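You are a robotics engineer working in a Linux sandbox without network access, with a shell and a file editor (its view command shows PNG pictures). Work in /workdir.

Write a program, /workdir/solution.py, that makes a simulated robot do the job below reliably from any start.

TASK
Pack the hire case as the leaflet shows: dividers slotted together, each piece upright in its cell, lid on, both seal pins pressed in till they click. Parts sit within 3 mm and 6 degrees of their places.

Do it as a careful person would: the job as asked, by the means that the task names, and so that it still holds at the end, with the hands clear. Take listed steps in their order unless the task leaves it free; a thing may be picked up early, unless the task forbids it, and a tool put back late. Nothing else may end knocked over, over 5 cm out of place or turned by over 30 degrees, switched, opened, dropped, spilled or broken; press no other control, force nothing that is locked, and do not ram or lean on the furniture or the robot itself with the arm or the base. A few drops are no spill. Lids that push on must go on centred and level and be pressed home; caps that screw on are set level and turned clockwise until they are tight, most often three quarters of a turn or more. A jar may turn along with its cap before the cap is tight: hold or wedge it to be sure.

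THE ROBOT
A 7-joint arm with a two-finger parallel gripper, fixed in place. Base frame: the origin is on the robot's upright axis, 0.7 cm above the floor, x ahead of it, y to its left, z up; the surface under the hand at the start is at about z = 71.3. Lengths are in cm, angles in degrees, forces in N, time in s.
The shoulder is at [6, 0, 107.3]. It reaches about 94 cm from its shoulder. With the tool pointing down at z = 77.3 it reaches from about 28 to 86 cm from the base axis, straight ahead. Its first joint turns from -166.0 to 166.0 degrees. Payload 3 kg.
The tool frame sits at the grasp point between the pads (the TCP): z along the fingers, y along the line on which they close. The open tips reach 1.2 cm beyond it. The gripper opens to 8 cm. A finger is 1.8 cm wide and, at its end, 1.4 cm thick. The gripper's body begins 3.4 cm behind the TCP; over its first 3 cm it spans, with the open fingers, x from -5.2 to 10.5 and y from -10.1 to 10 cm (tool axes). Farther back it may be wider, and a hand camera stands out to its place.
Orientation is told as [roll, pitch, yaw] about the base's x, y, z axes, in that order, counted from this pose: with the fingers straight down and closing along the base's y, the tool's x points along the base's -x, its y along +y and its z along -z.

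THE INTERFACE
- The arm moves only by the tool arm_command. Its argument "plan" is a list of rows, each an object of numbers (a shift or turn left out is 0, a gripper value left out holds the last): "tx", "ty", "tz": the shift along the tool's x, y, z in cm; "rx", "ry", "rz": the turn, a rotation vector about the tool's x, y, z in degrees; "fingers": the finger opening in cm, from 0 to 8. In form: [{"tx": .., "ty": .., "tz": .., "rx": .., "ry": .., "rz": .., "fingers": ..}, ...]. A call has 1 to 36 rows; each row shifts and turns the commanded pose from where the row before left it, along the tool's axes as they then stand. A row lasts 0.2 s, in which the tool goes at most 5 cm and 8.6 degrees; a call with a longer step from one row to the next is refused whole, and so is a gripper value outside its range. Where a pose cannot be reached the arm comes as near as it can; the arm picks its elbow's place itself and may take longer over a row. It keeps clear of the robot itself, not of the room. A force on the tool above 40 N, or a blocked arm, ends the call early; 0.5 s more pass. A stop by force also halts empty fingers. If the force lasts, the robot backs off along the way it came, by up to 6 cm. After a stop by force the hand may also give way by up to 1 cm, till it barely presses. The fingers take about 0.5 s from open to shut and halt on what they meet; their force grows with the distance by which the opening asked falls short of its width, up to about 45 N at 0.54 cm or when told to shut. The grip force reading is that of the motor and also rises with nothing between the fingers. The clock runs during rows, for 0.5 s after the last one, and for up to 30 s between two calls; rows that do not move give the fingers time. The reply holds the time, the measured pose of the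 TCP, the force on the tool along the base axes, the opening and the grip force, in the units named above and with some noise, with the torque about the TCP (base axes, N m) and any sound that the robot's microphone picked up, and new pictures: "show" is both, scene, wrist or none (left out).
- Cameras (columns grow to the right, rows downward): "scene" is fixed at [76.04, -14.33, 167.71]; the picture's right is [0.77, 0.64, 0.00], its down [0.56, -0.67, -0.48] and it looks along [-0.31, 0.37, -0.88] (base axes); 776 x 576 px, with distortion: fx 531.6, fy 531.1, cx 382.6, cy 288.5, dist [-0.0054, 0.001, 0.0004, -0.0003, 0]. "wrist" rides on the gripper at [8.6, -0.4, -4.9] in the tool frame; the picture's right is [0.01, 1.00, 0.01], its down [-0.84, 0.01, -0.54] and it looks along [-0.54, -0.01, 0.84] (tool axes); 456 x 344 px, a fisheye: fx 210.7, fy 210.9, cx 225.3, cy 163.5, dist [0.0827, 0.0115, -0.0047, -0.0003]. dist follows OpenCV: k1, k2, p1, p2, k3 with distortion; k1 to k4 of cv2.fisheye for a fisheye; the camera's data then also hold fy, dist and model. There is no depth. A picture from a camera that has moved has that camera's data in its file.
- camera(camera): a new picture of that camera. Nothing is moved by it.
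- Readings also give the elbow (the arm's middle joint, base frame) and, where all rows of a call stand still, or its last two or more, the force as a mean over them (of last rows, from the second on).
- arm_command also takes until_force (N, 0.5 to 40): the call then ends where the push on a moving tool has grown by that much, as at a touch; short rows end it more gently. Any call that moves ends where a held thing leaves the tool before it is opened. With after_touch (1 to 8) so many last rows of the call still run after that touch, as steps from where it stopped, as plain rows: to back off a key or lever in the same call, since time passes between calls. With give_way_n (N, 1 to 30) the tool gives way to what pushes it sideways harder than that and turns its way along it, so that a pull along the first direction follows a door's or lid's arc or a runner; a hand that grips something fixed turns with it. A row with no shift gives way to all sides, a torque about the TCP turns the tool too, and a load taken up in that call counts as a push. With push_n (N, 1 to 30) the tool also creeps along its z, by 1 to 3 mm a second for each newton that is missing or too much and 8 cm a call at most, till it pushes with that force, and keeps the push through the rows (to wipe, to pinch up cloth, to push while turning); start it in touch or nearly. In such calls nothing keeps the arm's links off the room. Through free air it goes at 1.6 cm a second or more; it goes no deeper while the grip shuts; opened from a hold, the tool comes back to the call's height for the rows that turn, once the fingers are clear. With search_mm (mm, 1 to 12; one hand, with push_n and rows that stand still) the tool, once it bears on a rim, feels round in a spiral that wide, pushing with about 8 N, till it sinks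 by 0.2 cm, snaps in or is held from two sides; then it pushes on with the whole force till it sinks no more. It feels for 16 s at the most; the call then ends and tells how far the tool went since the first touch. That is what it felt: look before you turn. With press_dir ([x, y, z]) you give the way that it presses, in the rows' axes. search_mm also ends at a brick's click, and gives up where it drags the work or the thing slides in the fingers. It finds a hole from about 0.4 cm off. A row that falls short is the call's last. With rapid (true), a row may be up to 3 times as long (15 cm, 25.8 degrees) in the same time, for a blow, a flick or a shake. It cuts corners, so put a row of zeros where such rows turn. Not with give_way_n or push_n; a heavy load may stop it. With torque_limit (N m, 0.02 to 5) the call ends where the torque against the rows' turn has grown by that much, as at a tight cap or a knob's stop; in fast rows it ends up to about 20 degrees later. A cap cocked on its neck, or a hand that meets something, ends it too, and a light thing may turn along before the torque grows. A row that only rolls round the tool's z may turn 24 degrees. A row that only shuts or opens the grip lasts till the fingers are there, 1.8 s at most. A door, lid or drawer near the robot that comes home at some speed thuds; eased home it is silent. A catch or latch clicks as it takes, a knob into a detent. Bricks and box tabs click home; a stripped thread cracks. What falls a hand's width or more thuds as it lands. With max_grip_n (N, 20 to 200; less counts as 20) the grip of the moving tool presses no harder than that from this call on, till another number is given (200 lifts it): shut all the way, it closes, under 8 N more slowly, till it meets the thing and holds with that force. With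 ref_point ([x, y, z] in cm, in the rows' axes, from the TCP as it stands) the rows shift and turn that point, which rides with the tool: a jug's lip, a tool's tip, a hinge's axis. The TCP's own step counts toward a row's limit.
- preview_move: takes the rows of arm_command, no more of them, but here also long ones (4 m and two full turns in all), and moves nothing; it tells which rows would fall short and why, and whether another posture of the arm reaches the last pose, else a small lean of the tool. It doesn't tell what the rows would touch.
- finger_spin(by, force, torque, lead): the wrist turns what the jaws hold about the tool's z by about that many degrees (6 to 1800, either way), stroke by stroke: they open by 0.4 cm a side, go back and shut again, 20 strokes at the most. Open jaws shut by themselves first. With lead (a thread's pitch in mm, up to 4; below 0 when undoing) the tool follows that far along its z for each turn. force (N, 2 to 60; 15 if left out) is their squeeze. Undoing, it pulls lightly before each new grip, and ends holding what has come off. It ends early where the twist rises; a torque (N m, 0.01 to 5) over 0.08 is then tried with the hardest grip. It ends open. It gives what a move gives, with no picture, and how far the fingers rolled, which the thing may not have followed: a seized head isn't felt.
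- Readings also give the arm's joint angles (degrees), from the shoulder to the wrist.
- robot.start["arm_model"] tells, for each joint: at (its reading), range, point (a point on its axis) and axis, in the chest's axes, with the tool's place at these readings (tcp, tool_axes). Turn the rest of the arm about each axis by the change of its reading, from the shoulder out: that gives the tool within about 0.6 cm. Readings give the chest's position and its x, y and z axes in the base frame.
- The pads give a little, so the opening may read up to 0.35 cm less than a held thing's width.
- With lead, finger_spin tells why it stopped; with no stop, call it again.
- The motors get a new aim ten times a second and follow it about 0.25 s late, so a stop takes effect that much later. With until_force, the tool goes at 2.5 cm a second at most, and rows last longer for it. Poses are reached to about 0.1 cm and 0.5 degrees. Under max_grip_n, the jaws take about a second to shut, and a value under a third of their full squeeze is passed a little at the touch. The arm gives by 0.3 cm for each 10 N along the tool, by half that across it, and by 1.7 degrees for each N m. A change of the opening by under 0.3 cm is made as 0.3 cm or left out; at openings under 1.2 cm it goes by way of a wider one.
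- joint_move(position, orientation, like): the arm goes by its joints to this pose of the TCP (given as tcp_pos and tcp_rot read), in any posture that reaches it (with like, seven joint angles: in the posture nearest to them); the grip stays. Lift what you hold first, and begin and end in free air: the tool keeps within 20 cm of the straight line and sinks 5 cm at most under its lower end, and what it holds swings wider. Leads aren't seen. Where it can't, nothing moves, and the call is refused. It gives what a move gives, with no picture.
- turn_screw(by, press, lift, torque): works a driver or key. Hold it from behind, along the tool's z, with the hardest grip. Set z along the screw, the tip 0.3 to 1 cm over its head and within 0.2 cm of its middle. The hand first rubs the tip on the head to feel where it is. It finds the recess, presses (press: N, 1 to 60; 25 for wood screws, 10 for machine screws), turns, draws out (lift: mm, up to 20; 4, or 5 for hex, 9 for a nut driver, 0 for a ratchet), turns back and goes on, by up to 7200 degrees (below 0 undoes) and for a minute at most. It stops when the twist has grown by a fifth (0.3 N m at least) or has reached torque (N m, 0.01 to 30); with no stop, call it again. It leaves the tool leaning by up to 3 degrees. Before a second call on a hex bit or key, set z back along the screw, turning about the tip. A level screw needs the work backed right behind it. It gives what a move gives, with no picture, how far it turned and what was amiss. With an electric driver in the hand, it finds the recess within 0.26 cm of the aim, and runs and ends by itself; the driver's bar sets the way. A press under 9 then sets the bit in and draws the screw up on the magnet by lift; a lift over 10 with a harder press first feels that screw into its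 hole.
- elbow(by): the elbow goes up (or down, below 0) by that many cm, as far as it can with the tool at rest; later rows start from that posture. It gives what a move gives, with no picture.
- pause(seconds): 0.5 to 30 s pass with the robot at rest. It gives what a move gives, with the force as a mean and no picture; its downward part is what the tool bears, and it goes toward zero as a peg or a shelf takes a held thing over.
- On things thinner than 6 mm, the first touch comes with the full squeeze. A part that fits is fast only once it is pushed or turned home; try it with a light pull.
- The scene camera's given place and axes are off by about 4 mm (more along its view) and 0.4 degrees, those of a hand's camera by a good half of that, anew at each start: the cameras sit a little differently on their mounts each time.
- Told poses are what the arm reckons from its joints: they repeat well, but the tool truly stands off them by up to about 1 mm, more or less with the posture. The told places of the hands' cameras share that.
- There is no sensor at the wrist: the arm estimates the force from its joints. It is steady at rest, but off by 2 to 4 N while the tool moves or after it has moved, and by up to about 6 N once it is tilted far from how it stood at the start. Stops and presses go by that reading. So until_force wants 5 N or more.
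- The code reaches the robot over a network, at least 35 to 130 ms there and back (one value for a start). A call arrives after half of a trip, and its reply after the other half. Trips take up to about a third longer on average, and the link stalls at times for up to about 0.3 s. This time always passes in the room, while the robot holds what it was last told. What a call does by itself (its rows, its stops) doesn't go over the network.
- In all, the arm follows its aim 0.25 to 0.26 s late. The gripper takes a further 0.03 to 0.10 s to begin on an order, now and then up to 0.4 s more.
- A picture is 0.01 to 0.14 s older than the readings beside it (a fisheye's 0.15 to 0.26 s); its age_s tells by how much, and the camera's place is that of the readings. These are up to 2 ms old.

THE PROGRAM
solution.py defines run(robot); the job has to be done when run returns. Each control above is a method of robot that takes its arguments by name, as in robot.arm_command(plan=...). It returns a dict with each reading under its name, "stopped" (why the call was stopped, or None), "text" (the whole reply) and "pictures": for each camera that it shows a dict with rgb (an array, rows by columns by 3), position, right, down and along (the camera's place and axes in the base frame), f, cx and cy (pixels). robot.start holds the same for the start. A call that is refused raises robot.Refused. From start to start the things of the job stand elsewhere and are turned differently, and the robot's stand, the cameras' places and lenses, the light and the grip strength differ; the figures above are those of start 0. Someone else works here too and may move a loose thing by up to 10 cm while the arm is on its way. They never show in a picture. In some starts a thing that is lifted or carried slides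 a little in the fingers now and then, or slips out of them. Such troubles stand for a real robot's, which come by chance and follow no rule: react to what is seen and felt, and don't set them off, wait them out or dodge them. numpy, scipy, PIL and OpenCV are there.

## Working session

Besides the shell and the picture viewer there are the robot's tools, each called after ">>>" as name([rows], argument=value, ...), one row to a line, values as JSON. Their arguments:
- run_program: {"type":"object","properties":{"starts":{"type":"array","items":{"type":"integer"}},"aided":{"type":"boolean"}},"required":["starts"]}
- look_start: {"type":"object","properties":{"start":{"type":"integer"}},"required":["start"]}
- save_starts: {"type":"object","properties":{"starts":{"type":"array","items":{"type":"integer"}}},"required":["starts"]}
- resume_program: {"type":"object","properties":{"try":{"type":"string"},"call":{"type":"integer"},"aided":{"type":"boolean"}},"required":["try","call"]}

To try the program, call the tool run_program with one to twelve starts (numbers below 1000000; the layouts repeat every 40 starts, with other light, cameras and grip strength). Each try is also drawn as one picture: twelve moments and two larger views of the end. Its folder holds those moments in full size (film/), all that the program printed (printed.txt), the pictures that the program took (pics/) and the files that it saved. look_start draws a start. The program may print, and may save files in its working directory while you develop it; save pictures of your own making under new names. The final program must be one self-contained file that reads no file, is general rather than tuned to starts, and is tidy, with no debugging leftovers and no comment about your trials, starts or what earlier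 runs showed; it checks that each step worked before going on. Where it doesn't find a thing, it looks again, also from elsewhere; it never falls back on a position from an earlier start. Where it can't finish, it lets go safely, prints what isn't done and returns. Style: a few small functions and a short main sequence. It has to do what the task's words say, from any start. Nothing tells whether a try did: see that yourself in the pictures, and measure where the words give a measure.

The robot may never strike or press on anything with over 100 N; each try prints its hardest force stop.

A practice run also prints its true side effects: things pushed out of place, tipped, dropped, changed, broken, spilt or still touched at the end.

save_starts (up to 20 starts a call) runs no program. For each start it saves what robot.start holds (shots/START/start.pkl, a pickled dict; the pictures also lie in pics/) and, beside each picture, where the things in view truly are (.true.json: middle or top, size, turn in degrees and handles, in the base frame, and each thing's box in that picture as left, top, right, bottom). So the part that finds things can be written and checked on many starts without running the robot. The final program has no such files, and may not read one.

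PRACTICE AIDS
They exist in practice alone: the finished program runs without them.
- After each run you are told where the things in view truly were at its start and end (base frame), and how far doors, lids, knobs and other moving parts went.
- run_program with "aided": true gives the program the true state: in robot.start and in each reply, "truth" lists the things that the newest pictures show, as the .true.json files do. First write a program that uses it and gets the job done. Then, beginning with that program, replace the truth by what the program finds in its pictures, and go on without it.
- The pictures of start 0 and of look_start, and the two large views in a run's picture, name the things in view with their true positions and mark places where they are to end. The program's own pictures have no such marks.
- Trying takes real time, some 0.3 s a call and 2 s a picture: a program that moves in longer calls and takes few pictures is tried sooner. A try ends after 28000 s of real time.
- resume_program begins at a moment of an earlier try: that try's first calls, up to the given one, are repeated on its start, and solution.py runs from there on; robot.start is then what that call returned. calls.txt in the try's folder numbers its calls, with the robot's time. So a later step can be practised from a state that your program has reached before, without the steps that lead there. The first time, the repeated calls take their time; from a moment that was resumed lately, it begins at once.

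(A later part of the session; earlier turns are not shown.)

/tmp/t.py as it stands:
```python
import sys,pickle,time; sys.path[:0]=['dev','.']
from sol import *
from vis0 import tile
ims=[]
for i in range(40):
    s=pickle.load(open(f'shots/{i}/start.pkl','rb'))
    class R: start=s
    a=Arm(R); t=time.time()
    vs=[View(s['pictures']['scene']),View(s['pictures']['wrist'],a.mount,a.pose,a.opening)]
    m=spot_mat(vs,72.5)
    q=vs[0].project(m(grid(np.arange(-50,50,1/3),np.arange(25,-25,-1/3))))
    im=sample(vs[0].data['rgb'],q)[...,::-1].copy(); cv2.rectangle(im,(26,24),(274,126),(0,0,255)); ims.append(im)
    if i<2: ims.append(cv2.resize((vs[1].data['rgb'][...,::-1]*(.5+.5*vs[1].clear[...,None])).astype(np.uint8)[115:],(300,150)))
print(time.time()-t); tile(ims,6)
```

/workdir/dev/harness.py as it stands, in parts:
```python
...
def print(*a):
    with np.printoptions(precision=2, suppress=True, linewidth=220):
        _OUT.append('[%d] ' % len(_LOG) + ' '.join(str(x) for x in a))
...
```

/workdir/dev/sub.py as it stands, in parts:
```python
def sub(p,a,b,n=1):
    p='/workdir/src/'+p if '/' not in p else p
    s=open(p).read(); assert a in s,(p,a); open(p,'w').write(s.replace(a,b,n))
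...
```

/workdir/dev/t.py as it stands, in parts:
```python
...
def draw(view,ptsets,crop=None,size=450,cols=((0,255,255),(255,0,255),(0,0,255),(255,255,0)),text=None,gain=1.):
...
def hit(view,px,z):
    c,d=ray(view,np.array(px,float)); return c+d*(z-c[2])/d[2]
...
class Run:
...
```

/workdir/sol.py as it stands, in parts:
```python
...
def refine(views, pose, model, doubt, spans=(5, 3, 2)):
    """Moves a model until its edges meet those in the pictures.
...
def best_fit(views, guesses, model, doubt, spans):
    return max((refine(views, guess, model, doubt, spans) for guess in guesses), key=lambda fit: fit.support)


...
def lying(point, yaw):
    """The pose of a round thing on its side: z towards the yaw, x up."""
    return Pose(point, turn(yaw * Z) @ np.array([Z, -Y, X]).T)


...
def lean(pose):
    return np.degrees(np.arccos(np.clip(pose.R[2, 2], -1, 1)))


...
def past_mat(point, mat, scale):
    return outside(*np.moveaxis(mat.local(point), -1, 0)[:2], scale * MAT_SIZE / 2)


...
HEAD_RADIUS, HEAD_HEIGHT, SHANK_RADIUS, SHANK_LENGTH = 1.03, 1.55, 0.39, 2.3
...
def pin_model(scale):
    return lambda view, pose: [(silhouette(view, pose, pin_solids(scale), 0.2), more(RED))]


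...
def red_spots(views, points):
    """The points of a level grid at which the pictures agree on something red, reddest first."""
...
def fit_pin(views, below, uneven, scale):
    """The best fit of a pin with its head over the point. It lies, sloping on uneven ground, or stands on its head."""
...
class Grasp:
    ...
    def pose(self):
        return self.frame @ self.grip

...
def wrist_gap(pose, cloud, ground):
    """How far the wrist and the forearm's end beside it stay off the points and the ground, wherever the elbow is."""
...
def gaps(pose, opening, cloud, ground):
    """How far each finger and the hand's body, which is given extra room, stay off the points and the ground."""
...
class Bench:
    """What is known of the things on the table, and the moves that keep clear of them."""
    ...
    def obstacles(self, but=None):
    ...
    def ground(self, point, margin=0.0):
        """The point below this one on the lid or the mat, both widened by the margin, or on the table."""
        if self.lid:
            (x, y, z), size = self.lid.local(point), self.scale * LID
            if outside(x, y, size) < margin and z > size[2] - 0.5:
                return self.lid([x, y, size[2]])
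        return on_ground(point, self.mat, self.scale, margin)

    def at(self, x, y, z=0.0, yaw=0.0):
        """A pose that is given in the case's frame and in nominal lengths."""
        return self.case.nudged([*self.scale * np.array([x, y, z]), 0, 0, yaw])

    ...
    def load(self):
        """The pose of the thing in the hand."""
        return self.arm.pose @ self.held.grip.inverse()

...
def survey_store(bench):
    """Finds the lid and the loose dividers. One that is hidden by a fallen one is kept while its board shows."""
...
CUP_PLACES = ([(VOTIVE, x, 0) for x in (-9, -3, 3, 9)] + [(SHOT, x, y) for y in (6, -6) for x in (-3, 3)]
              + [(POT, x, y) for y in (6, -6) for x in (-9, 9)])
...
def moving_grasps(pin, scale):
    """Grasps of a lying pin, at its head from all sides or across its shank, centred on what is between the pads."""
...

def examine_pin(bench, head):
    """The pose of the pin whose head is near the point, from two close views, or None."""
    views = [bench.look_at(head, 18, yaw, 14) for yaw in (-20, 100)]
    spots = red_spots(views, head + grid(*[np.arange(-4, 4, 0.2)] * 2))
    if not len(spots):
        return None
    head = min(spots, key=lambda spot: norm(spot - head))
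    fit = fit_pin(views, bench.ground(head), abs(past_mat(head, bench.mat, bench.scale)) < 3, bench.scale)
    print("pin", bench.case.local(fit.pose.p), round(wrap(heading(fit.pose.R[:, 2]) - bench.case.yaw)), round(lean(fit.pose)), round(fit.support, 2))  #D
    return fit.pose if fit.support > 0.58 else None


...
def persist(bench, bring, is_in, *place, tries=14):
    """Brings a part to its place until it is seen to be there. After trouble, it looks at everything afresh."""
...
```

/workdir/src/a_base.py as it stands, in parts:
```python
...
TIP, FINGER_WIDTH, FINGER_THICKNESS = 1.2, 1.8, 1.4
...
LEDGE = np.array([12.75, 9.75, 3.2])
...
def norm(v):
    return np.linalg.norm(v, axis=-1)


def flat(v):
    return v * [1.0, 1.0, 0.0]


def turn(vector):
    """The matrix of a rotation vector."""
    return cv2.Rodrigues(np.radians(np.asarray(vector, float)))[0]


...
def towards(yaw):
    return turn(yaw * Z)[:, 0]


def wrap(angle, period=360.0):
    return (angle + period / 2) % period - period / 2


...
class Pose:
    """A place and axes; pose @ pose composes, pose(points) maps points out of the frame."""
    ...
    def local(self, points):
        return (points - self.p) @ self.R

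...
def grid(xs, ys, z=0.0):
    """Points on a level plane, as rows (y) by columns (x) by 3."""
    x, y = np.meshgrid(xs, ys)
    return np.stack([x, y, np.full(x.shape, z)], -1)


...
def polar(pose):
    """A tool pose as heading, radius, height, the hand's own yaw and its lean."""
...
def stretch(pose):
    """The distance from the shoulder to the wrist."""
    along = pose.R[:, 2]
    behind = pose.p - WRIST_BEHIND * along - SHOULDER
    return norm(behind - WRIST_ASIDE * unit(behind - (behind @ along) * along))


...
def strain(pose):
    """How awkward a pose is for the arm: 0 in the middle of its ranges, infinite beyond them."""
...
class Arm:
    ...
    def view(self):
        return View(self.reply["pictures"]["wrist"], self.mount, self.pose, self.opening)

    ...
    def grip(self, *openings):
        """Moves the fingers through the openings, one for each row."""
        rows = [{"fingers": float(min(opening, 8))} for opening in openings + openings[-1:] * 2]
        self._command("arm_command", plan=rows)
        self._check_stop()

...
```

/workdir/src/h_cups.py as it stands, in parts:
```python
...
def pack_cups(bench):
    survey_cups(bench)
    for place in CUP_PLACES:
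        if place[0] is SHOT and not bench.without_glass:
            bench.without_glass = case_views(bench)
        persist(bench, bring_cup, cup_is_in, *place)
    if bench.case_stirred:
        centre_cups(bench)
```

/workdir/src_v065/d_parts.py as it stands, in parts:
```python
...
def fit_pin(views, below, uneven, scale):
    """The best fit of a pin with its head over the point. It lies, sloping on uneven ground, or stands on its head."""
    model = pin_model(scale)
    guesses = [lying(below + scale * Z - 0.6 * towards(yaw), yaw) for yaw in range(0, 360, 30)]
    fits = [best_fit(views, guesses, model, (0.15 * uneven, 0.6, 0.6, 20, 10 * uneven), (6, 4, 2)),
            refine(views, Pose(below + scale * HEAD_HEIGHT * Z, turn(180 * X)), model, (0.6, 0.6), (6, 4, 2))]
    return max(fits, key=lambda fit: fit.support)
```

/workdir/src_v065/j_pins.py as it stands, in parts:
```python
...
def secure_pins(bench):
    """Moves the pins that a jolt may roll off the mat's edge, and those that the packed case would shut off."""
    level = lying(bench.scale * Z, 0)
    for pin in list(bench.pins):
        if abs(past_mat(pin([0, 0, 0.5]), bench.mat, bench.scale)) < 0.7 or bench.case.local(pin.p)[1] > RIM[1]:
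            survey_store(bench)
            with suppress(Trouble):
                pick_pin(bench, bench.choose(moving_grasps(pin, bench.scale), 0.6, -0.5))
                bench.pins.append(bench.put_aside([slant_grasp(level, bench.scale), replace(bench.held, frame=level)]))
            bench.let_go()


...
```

View /tmp/a.png

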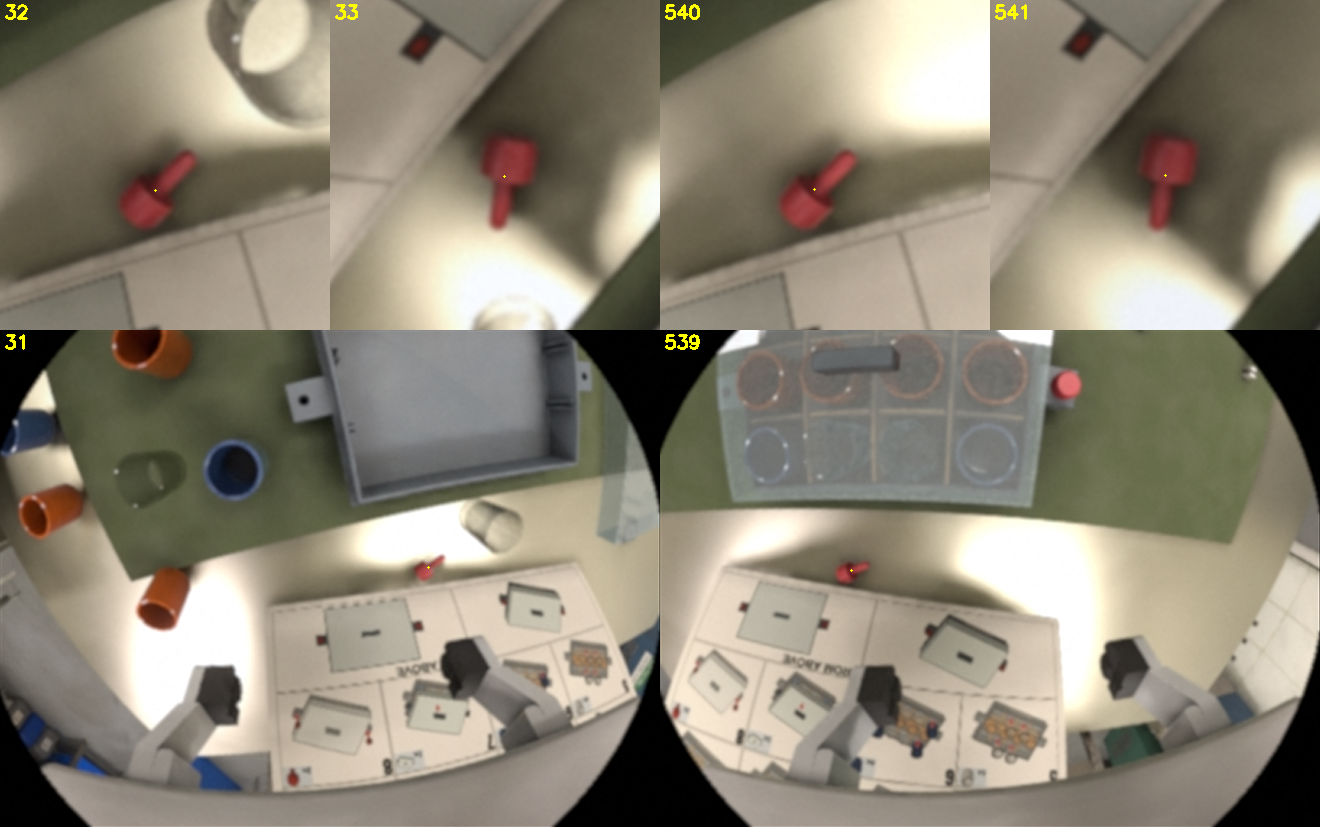

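```bash
cd /workdir && cat src/f_case.py | sed -n '/^def study_table/,$p'; cat > /tmp/v2.py <<'E'
exec(open('/workdir/dev/td.py').read())
r=Run('066_start164'); s=r.scale; ims=[]
for ids in ((32,33),(540,541),(623,624)):
    V=[r.view(i) for i in ids]
    f=fit_pin(V,r.case([5.2,19,-.6]),False,s); g=refine(V,f.pose,pin_model(s),(.4,.5,.5,10,10),(4,3,2)); h=refine(V,g.pose,pin_model(s),(.4,.5,.5,10,10,0,.05),(4,3,2))
    for k in (f,g,h): print(ids,r.case.local(k.pose.p),round(lean(k.pose)),round(k.growth,3),round(k.support,2))
    if len(ims)<4: ims+=[draw(v,[k.pose(pin_model(s)(v,k.pose)[0][0][:,0]) for k in (f,g)],crop=True,size=330) for v in V]
v=r.view(539)
print('leaflet foot',[r.case.local(hit(v,np.array(px)*456/660,r.case.p[2]-.6)).round(1) for px in ((725-660,568-330),(850-660,588-330),(1055-660,619-330))])
cv2.imwrite('/tmp/a.png',np.hstack(ims))
E
rm -f /tmp/a.png; python3 /tmp/v2.py
```

```text
def study_table(bench):
    """Finds everything on the table, and sets the measures right by a touch once nothing can roll off."""
    views = measure_case(bench)
    survey_table(bench)
    secure_pins(bench)
    rise = feel_floor(bench) * Z
    doubt = (0.3, 0.3, 0, 0, 0, 1, 0.01, *MOUNT_DOUBT)
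    fit = refine(views, bench.case.shifted(rise), case_model(bench.scale), doubt, (3, 2, 2))
    bench.case, bench.mat, bench.scale = fit.pose, bench.mat.shifted(rise), bench.scale * fit.growth
    print("case", bench.case.p, bench.scale, fit.support, bench.arm.mount, "mat", bench.case.local(bench.mat.p), "leaflet", bench.case.local(bench.leaflet.p))  #D
    _pk.dump((bench.case.p, bench.case.R, bench.scale, bench.arm.mount), open("cal.pkl", "wb")); _pk.dump((bench.mat.p, bench.mat.R, bench.leaflet.p, bench.leaflet.R), open("cal2.pkl", "wb"))  #D
(32, 33) [ 4.821 18.824  0.374] 90 1.0 0.6
(32, 33) [ 4.815 18.742  0.666] 94 1.0 0.8
(32, 33) [ 4.836 18.758  0.676] 90 0.968 0.83
(540, 541) [ 4.762 18.798  0.374] 90 1.0 0.57
(540, 541) [ 4.781 18.772  0.691] 92 1.0 0.89
(540, 541) [ 4.798 18.785  0.686] 90 0.975 0.92
(623, 624) [ 4.779 18.789  0.374] 90 1.0 0.59
(623, 624) [ 4.805 18.754  0.664] 92 1.0 0.86
(623, 624) [ 4.827 18.773  0.669] 89 0.97 0.87
leaflet foot [array([24.1, 20.2, -0.6]), array([ 5.7, 21.8, -0.6]), array([-19.5,  24.9,  -0.6])]
```

View /tmp/a.png

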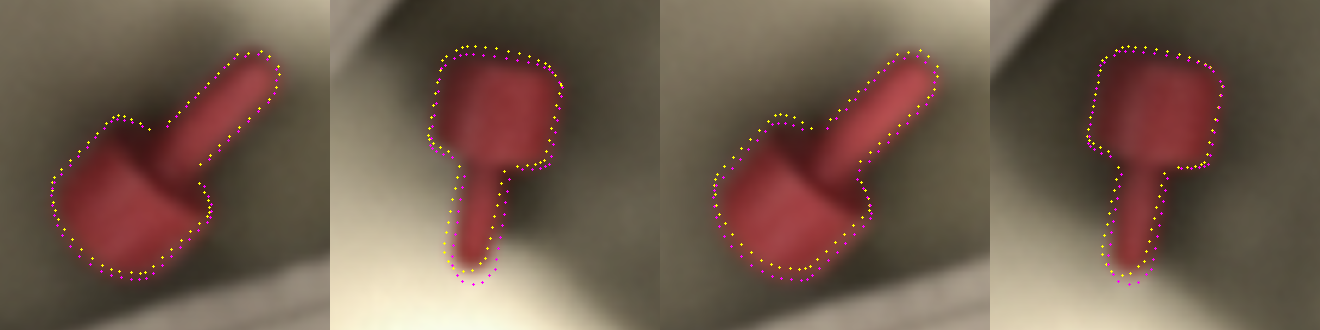

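```bash
cd /workdir && cat > dev/offbench.py <<'E'
exec(open('/workdir/dev/td.py').read())
def offbench(r,packed=True,lid=True):
    b=Bench.__new__(Bench); c=pickle.load(open(r.path+'/cal2.pkl','rb'))
    b.scale,b.case,b.mat,b.leaflet=r.scale,r.case,Pose(c[0],c[1]),Pose(c[2],c[3])
    b.dividers,b.cups,b.pins,b.tried,b.held=[],[],[],[],None
    b.packed=set(CUP_PLACES) if packed else set(); b.lid=b.at(0,0,LEDGE[2]) if lid else None
    return b
def room(b,grasps,n=5):
    cloud=b.obstacles(); out=[]
    for g in grasps:
        if strain(g.pose)>3: continue
        tips=g.pose([[0,s*(g.opening+FINGER_THICKNESS)/2,TIP] for s in (1,-1)])
        f=gaps(g.pose,g.opening,cloud,max(b.ground(t,1.3)[2] for t in tips))
        out.append((min(f[:2].min()+.5,f[2]),f.round(2),polar(g.pose).round(),round(stretch(g.pose),1),round(wrist_gap(g.pose,cloud,0),1),g.grip.p.round(1),round(g.cost,1)))
    out.sort(key=lambda o:-o[0]); print(len(out),'in reach,',sum(o[0]>.05 for o in out),'with room')
    for o in out[:n]: print('  ',*o[1:])
E
cat > /tmp/v3.py <<'E'
exec(open('/workdir/dev/offbench.py').read())
r=Run('066_start164'); pin=lying(r.case([4.6,18.7,.37]),22+r.case.yaw)
for pk,ld in ((0,0),(1,0),(1,1)):
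    b=offbench(r,pk,ld); b.pins=[pin]; print(pk,ld,b.case.local(b.leaflet.p),wrap(b.leaflet.yaw-b.case.yaw)); room(b,moving_grasps(pin,b.scale),3)
E
python3 /tmp/v3.py
```

```text
0 0 [ 1.266 20.425 -0.628] -8.392716070537006
213 in reach, 14 with room
   [0.41 0.39 0.91] [ 47.  83.  74. 172.  -5. -32.] 67.6 1.7 [ 1.2 -0.3  0. ] 7.9
   [0.03 0.01 0.75] [ 47.  83.  74. 172.  -5. -32.] 67.7 1.3 [ 0.7 -0.3  0. ] 6.1
   [0.03 0.01 0.75] [ 47.  83.  74. 172.  -5. -32.] 67.7 1.3 [ 0.7 -0.3  0. ] 6.1
1 0 [ 1.266 20.425 -0.628] -8.392716070537006
213 in reach, 4 with room
   [ 0.82 -0.2   0.79] [ 47.  83.  74. 186.   4. -32.] 67.4 0.9 [ 1.2 -0.2 -0.2] 7.4
   [ 0.4  -0.22  0.45] [ 47.  83.  74. 186.   4. -32.] 67.5 0.5 [ 0.7 -0.2 -0.2] 5.6
   [ 0.7  -0.35  0.45] [ 47.  83.  74. 186.   4. -32.] 67.5 0.5 [ 0.7 -0.2 -0.2] 5.6
1 1 [ 1.266 20.425 -0.628] -8.392716070537006
213 in reach, 0 with room
   [ 0.81 -0.14 -0.03] [ 47.  83.  74. 186.   3. -28.] 67.9 0.0 [ 1.1 -0.2 -0.2] 7.2
   [ 0.8  -0.31 -0.34] [ 47.  82.  74. 201.   9. -22.] 68.7 2.8 [ 1.1  0.  -0.4] 6.5
   [ 0.7  -0.37 -0.4 ] [ 47.  83.  74. 186.   3. -28.] 68.1 -0.4 [ 0.7 -0.2 -0.2] 5.4
```

```bash
cd /workdir && cat > /tmp/v4.py <<'E'
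exec(open('/workdir/dev/offbench.py').read())
cv2.setNumThreads(1)
for p in sorted(glob.glob('/workdir/runs/0[456]*_start*/cal2.pkl')):
    name=p.split('/')[-2]
    M=[(int(m.group(1)),np.array(m.group(2).split(),float),int(m.group(4)),float(m.group(5))) for m in re.finditer(r'\[(\d+)\] pin \[(.*?)\] (\S+) (\d+) (\S+)',open(p.replace('cal2.pkl','out.txt')).read())]
    M=[m for m in M if .33<m[3]<.72]
    if not M: continue
    r=Run(name); b=offbench(r,0,0); seen=[]
    for i,at,ln,sup in M:
        if sum(norm(at-q)<2 for q in seen)>1: continue
        seen.append(at)
        ids=[j for j in r.idx if j<i and 'examine_pin' in r.L[j][3]][-2:]; V=[r.view(j) for j in ids]
        head=r.case(at); sp=red_spots(V,flat(head)+(r.case.p[2]+1)*Z+grid(*[np.arange(-4,4,.2)]*2))
        if not len(sp): continue
        head=min(sp,key=lambda s:norm(s-head)); below=b.ground(head); un=abs(past_mat(head,b.mat,b.scale))<3; s=b.scale; model=pin_model(s)
        G=[lying(below+s*Z-.6*towards(y),y) for y in range(0,360,30)]
        F=[best_fit(V,G,model,(.15*un,.6,.6,20,10*un),(6,4,2)),refine(V,Pose(below+s*HEAD_HEIGHT*Z,turn(180*X)),model,(.6,.6),(6,4,2))]
        print(name,at.round(),sup,[(round(float(f.support),2),round(float(refine(V,f.pose,model,(.2,.2,.2),(4,2)).support),2)) for f in F],flush=True)
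E
timeout 560 python3 /tmp/v4.py | sort -t']' -k2 | cut -c1-100 | tail -70
```

```text
041_start91 [-21.  -9.   1.] 0.37 [(0.37, 0.46), (0.35, 0.31)]
045_start84 [23. -7.  2.] 0.37 [(0.38, 0.37), (0.34, 0.39)]
062_start157 [19.  1.  1.] 0.37 [(0.38, 0.39), (0.31, 0.34)]
047_start81 [ 20. -23.   0.] 0.37 [(0.4, 0.42), (0.31, 0.34)]
045_start121 [ 30. -21.   1.] 0.38 [(0.28, 0.26), (0.37, 0.38)]
047_start81 [ 31. -23.   1.] 0.38 [(0.29, 0.26), (0.35, 0.36)]
062_start155 [24. -2.  2.] 0.38 [(0.3, 0.33), (0.39, 0.38)]
062_start157 [ 30. -23.   0.] 0.38 [(0.31, 0.29), (0.42, 0.43)]
042_start100 [  9. -24.   1.] 0.38 [(0.32, 0.37), (0.43, 0.47)]
045_start117 [-11.   1.   1.] 0.38 [(0.34, 0.35), (0.4, 0.38)]
041_start98 [  4. -23.   0.] 0.38 [(0.35, 0.32), (0.27, 0.29)]
042_start101 [  6. -22.   1.] 0.38 [(0.35, 0.36), (0.32, 0.25)]
042_start110 [ 30. -23.   0.] 0.38 [(0.38, 0.38), (0.23, 0.41)]
042_start110 [30. -0.  1.] 0.38 [(0.38, 0.4), (0.4, 0.42)]
042_start106 [ -9. -21.   1.] 0.38 [(0.42, 0.41), (0.21, 0.33)]
062_start161 [8. 2. 1.] 0.38 [(0.42, 0.41), (0.38, 0.37)]
047_start81 [15. 12.  1.] 0.39 [(0.32, 0.31), (0.25, 0.27)]
041_start96 [-9.  0.  1.] 0.39 [(0.32, 0.34), (0.35, 0.41)]
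066_start174 [ 12. -17.   2.] 0.39 [(0.33, 0.32), (0.37, 0.5)]
051_start126 [-8.  2.  1.] 0.39 [(0.37, 0.43), (0.24, 0.26)]
061_start20 [  7. -21.   1.] 0.39 [(0.38, 0.36), (0.37, 0.38)]
047_start121 [ 28. -23.   0.] 0.39 [(0.39, 0.42), (0.32, 0.41)]
066_start174 [13. 15.  1.] 0.39 [(0.4, 0.36), (0.4, 0.4)]
061_start20 [  9. -23.   0.] 0.39 [(0.4, 0.4), (0.32, 0.34)]
045_start92 [ -4. -19.   1.] 0.39 [(0.41, 0.41), (0.38, 0.36)]
051_start124 [ 16. -19.   1.] 0.39 [(0.41, 0.43), (0.38, 0.4)]
047_start81 [-20.  -9.   1.] 0.4 [(0.3, 0.32), (0.4, 0.38)]
062_start155 [24. -2.  2.] 0.4 [(0.32, 0.27), (0.4, 0.4)]
045_start81 [-19.  -9.   2.] 0.4 [(0.34, 0.34), (0.36, 0.38)]
042_start101 [  6. -20.   1.] 0.4 [(0.34, 0.36), (0.27, 0.27)]
042_start110 [29.  1.  1.] 0.4 [(0.37, 0.35), (0.43, 0.42)]
060_start23 [ 10. -16.   2.] 0.4 [(0.37, 0.41), (0.37, 0.44)]
051_start132 [ -4. -21.   2.] 0.4 [(0.38, 0.36), (0.36, 0.39)]
061_start29 [ 42. -19.   0.] 0.4 [(0.41, 0.43), (0.36, 0.43)]
062_start161 [-19.  -9.   2.] 0.41 [(0.32, 0.35), (0.4, 0.41)]
062_start157 [18.  2.  1.] 0.41 [(0.38, 0.35), (0.44, 0.45)]
060_start23 [  9. -16.   2.] 0.41 [(0.4, 0.37), (0.39, 0.37)]
061_start29 [ 24. -20.   2.] 0.41 [(0.41, 0.32), (0.42, 0.4)]
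042_start100 [  8. -24.   0.] 0.41 [(0.41, 0.42), (0.28, 0.3)]
064_start158 [7. 1. 1.] 0.42 [(0.39, 0.39), (0.29, 0.4)]
051_start126 [  3. -12.   2.] 0.42 [(0.4, 0.36), (0.42, 0.5)]
042_start101 [  6. -16.   2.] 0.43 [(0.33, 0.36), (0.36, 0.35)]
051_start126 [  2. -13.   2.] 0.43 [(0.42, 0.43), (0.41, 0.4)]
041_start85 [9. 0. 1.] 0.44 [(0.36, 0.39), (0.29, 0.35)]
061_start30 [8. 1. 2.] 0.45 [(0.33, 0.34), (0.43, 0.43)]
042_start102 [  8. -13.   2.] 0.45 [(0.35, 0.38), (0.45, 0.43)]
066_start174 [13. 14.  0.] 0.45 [(0.46, 0.46), (0.4, 0.35)]
051_start126 [  4. -11.   1.] 0.46 [(0.42, 0.38), (0.39, 0.45)]
066_start174 [ 21. -23.   1.] 0.46 [(0.43, 0.41), (0.42, 0.42)]
061_start29 [ 42. -19.   1.] 0.46 [(0.45, 0.43), (0.33, 0.36)]
041_start97 [28. -1.  2.] 0.48 [(0.35, 0.35), (0.49, 0.47)]
061_start20 [  8. -21.   1.] 0.48 [(0.4, 0.4), (0.47, 0.49)]
061_start20 [  8. -24.   1.] 0.49 [(0.42, 0.37), (0.48, 0.51)]
064_start158 [7. 1. 2.] 0.5 [(0.39, 0.32), (0.5, 0.51)]
066_start164 [ 5. 19.  1.] 0.53 [(0.49, 0.75), (0.54, 0.57)]
064_start158 [10. -0.  2.] 0.56 [(0.46, 0.48), (0.4, 0.38)]
066_start164 [ 5. 19.  0.] 0.63 [(0.6, 0.75), (0.56, 0.59)]
046_start84 [ 4. 19.  0.] 0.63 [(0.61, 0.82), (0.43, 0.46)]
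051_start132 [  3. -14.   1.] 0.65 [(0.7, 0.79), (0.39, 0.59)]
046_start84 [ 5. 19.  0.] 0.66 [(0.56, 0.9), (0.35, 0.48)]
046_start87 [-19. -24.   0.] 0.67 [(0.64, 0.66), (0.65, 0.67)]
066_start172 [  3. -14.   1.] 0.67 [(0.69, 0.83), (0.6, 0.65)]
062_start161 [-28. -22.   1.] 0.69 [(0.69, 0.69), (0.67, 0.73)]
047_start81 [-29. -22.   0.] 0.69 [(0.71, 0.7), (0.63, 0.7)]
046_start87 [-19. -24.   0.] 0.7 [(0.7, 0.62), (0.66, 0.67)]
064_start159 [-14. -18.   1.] 0.7 [(0.7, 0.67), (0.56, 0.56)]
066_start172 [  2. -14.   1.] 0.71 [(0.7, 0.87), (0.56, 0.7)]
047_start121 [-29. -22.   1.] 0.71 [(0.71, 0.75), (0.49, 0.59)]
064_start158 [  9. -17.   1.] 0.71 [(0.71, 0.79), (0.61, 0.61)]
051_start132 [  3. -14.   1.] 0.71 [(0.72, 0.89), (0.67, 0.72)]
```

```bash
cd /workdir && cat > /tmp/e3.py <<'E'
exec(open('/workdir/dev/sub.py').read())
sub('d_parts.py','''    return max(fits, key=lambda fit: fit.support)
''','''    likeness = [refine(views, fit.pose, model, (0.2, 0.2, 0.2), (4, 2)).support for fit in fits]
    best = np.argmax(np.add(likeness, [fit.support for fit in fits]))
    return replace(fits[best], support=max(likeness[best], fits[best].support))
''')
sub('j_pins.py','''            survey_store(bench)
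            with suppress(Trouble):''','''            if not bench.lid:
                survey_store(bench)
            with suppress(Trouble):''')
sub('h_cups.py','''        persist(bench, bring_cup, cup_is_in, *place)
''','''        persist(bench, bring_cup, cup_is_in, *place)
        secure_pins(bench)
''')
E
python3 /tmp/e3.py; dev/mk.sh dev/harness.py
for r in 062_start161 047_start81 046_start87 047_start121 066_start167 051_start127; do echo $r; grep "\] pin\|pressed\|aside" runs/$r/out.txt | awk '$NF>0.58 || /pressed|aside/' | cut -c1-70 | head -8; done
cat > /tmp/v5.py <<'E'
exec(open('/workdir/dev/offbench.py').read())
ims=[]
for name,at in (('062_start161',[-28,-22,1]),('046_start87',[-19,-24,.5])):
    r=Run(name); c=r.case(at)
    ids=[j for j in r.idx if 'examine_pin' in r.L[j][3] and norm(flat(np.array(r.L[j][2]['pictures']['wrist']['position'])-c))<7][:2]
    ims+=[draw(r.view(i),[[c]],crop=c+grid([-3,3],[-3,3]).reshape(-1,3),size=300,text=name) for i in ids]
cv2.imwrite('/tmp/a.png',np.hstack(ims))
E
rm -f /tmp/a.png; python3 /tmp/v5.py
```

```text
062_start161
[22] pin [ 13.53 -19.81   1.09] -163 88 0.96
[40] pin [-28.41 -21.89   0.9 ] -50 180 0.69
[57]   aside [ 16.51 -14.96   0.97] [37. 53. 75. 12. -0.  2.]
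[403] pin [-29.06 -21.97   0.52] 37 83 0.87
[406] pin [ 15.65 -14.49   0.97] 91 90 0.98
[537] pin [-29.09 -21.93   0.47] 37 86 0.93
[540] pin [ 15.6  -14.45   0.97] 91 90 0.89
[614] pin [-28.98 -22.02   0.56] 39 86 0.89
047_start81
[22] pin [ 13.43 -19.85   0.94] -164 90 1.0
[40] pin [-29.03 -22.24   0.56] 37 83 0.72
[57]   aside [ 16.5  -14.94   0.97] [38. 53. 75. 12. -0.  0.]
[102] pin [-29.02 -22.3    0.38] 37 90 0.69
[166] pin [ 16.7  -14.96   0.96] 90 90 0.94
[368] pin [-29.27 -21.89   0.52] 36 81 0.75
[422] pin [ 16.45 -14.51   0.96] 90 90 0.92
[508] pin [-29.24 -21.77   0.53] 37 82 0.76
046_start87
[22] pin [-14.27 -12.66   1.01] -61 90 0.91
[24] pin [-18.75 -24.22   0.41] -39 90 0.72
[236] pin [-14.32 -12.56   1.01] -61 90 0.95
[238] pin [-18.76 -24.11   0.41] -39 90 0.7
[304] pin [-14.3  -12.61   1.01] -62 90 0.96
[306] pin [-18.75 -24.12   0.41] -37 90 0.67
[467] pin [-14.29 -12.64   1.01] -61 90 0.95
[469] pin [-18.74 -24.16   0.41] -39 90 0.66
047_start121
[22] pin [ 13.38 -19.92   1.1 ] -163 88 0.97
[40] pin [-29.08 -22.19   0.71] 38 90 0.74
[57]   aside [ 16.71 -14.97   0.97] [37. 53. 75. 12. -1.  2.]
[307] pin [-29.22 -21.89   0.59] 37 82 0.71
[310] pin [ 16.38 -14.77   0.96] 90 90 0.94
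[367] pin [-29.26 -21.86   0.54] 37 82 0.72
[370] pin [ 16.34 -14.71   0.96] 90 90 0.9
[377]   aside [-14.38 -14.6    0.  ] [ 71.  55.  79.  68. -47.  19.]
066_start167
[22] pin [-14.26 -12.69   1.01] -61 90 0.92
[24] pin [-18.74 -24.24   0.41] -39 90 0.94
[303]   aside [ 17.25 -15.42   0.  ] [11. 45. 77. 60.  0. -0.]
[321] pin [-14.38 -12.41   1.01] -62 90 0.9
[325] pin [-18.93 -23.95   0.41] -40 90 0.94
[450] pin [-14.43 -12.44   1.01] -62 90 0.91
[454] pin [-18.99 -23.96   0.41] -40 90 0.9
[464]   aside [ 25.3  -15.5    1.01] [ 2. 50. 73. 99. -0. -0.]
051_start127
[22] pin [-14.29 -12.66   1.01] -61 90 0.97
[24] pin [-18.82 -24.21   0.41] -39 90 0.98
[401] pin [-14.39 -12.6    1.01] -61 90 0.97
[403] pin [-18.8  -24.18   0.41] -39 90 0.9
[413]   aside [ 25.57 -15.13   1.01] [ 2. 50. 73. 99. -4. -1.]
[424] pin [ 25.72 -14.96   1.01] -30 90 0.99
[443]   pressed [-0.01 -0.04 -0.06] snap
[449] pin [-14.41 -12.59   1.01] -61 90 0.95
```

View /tmp/a.png

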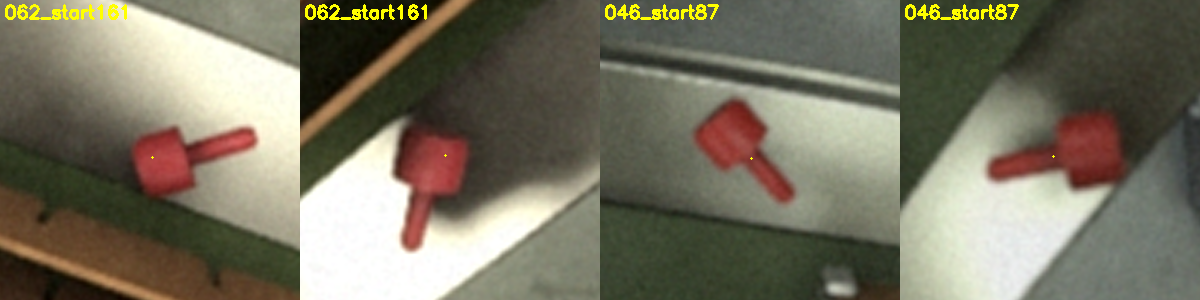

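```bash
cd /workdir && cat > /tmp/e4.py <<'E'
exec(open('/workdir/dev/sub.py').read())
sub('d_parts.py','''    fits = [best_fit(views, guesses, model, (0.15 * uneven, 0.6, 0.6, 20, 10 * uneven), (6, 4, 2)),
            refine(views, Pose(below + scale * HEAD_HEIGHT * Z, turn(180 * X)), model, (0.6, 0.6), (6, 4, 2))]
    likeness = [refine(views, fit.pose, model, (0.2, 0.2, 0.2), (4, 2)).support for fit in fits]
    best = np.argmax(np.add(likeness, [fit.support for fit in fits]))
    return replace(fits[best], support=max(likeness[best], fits[best].support))
''','''    lain = best_fit(views, guesses, model, (0.15 * uneven, 0.6, 0.6, 20, 10 * uneven), (6, 4, 2))
    on_head = refine(views, Pose(below + scale * HEAD_HEIGHT * Z, turn(180 * X)), model, (0.6, 0.6), (6, 4, 2))
    for fit in (lain, on_head):     # a small error in height isn't to count against the shape
        fit.support = max(fit.support, refine(views, fit.pose, model, (0.2, 0.2, 0.2), (4, 2)).support)
    return on_head if on_head.support > lain.support + 0.1 else lain
''')
E
python3 /tmp/e4.py; dev/mk.sh dev/harness.py; diff -r src_v065 src | grep -c '^[<>]'; grep -h "\] pin .* 180 " runs/0[3-6]*/out.txt | awk '$NF>0.58{print $NF}' | sort | tr '\n' ' '; echo
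```

```text
22
0.67 0.69 0.69 0.72 0.74 0.74 0.75 0.76 0.76 0.8 0.8 0.81 0.82 0.83 0.84 0.86 0.87 0.87 0.87 0.88 0.89 0.9 0.91 0.92 0.92 0.92 0.93 0.97 0.98 1.0 1.0 1.0 
```

```bash
cd /workdir && sed -e "s/0\[456\]\*_start/0[3456]*_start/" -e "s/M=\[m for m in M if .33<m\[3\]<.72\]/M=[m for m in M if m[3]>.58 and m[2]==180]/" /tmp/v4.py > /tmp/v6.py && cat >> /tmp/v6.py <<'E'
        ims=globals().setdefault('IMS',[]); ims.append(np.hstack([draw(v,[[head]],crop=head+grid([-2.5,2.5],[-2.5,2.5]).reshape(-1,3),size=110,text=len(ims)) for v in V]))
IMS+=[0*IMS[0]]*(-len(IMS)%6)
cv2.imwrite('/tmp/a.png',np.vstack([np.hstack(IMS[k:k+6]) for k in range(0,len(IMS),6)]))
E
rm -f /tmp/a.png; timeout 560 python3 /tmp/v6.py | nl -v0 | cut -c1-100
```

```text
     0	031_start9 [20. -9.  2.] 0.9 [(0.57, 0.52), (0.9, 0.91)]
     1	031_start9 [20. -9.  2.] 0.93 [(0.53, 0.52), (0.94, 0.96)]
     2	032_start45 [ 30. -13.   2.] 1.0 [(0.52, 0.52), (1.0, 1.0)]
     3	033_start57 [ -5. -18.   2.] 0.76 [(0.41, 0.4), (0.76, 0.83)]
     4	033_start57 [ -5. -18.   2.] 0.81 [(0.4, 0.43), (0.84, 0.83)]
     5	033_start58 [ 28. -12.   2.] 1.0 [(0.52, 0.53), (1.0, 1.0)]
     6	033_start58 [ 32. -13.   2.] 1.0 [(0.49, 0.49), (1.0, 1.0)]
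     7	036_start71 [ -8. -24.   1.] 0.8 [(0.43, 0.42), (0.8, 0.8)]
     8	036_start71 [ -8. -24.   1.] 0.86 [(0.43, 0.43), (0.86, 0.84)]
     9	038_start111 [ -8. -24.   1.] 0.87 [(0.44, 0.43), (0.85, 0.85)]
    10	038_start111 [ -8. -24.   1.] 0.92 [(0.46, 0.47), (0.92, 0.91)]
    11	038_start41 [ 32. -14.   1.] 0.8 [(0.78, 0.84), (0.79, 0.81)]
    12	045_start121 [-29. -22.   1.] 0.72 [(0.71, 0.72), (0.72, 0.71)]
    13	062_start161 [-28. -22.   1.] 0.69 [(0.69, 0.69), (0.67, 0.73)]
    14	062_start161 [ 16. -14.   2.] 0.87 [(0.86, 0.97), (0.86, 0.87)]
    15	065_start162 [ 32. -13.   2.] 0.74 [(0.47, 0.47), (0.74, 0.81)]
```

View /tmp/a.png

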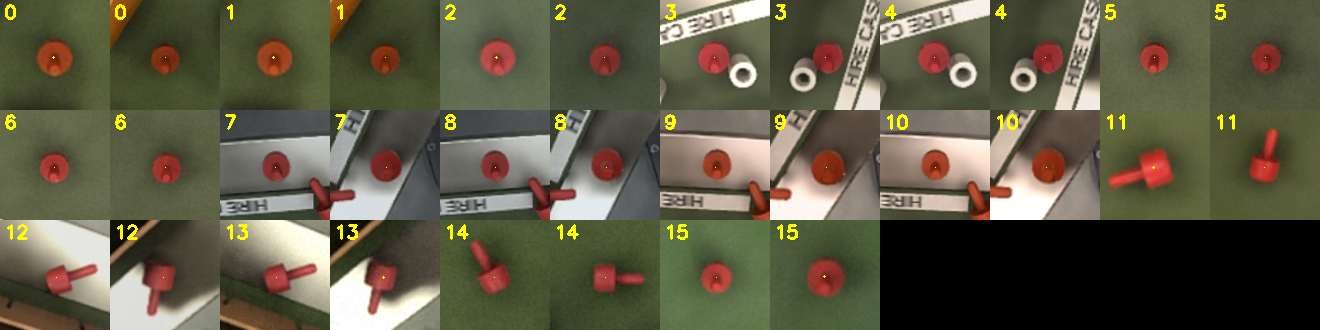

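```bash
cd /workdir && sed -i 's/on_head.support > lain.support + 0.1 else/on_head.support > lain.support + 0.17 else/' src/d_parts.py && dev/mk.sh dev/harness.py && grep -c "lain.support + 0.17" solution.py && grep -n "PAD_DEPTH" solution.py | cut -c1-130 && python3 -c "import ast;ast.parse(open('solution.py').read())" && rm -rf src_v067 && cp -r src src_v067; ls runs | tail -1
```

```text
1
25:PAD_DEPTH = 1.35                # a top edge that goes no farther between the fingers stays on their soft pads
1662:        height = scale * DIVIDER_HEIGHT + TIP - (1.2 if hindered else PAD_DEPTH)
2062:        height = max(height, scale * cup.kind.height + TIP - PAD_DEPTH)
2223:        grip = Pose((scale * HANDLE[2] + TIP - PAD_DEPTH) * Z, hand(yaw, pitch))
066_start175
```

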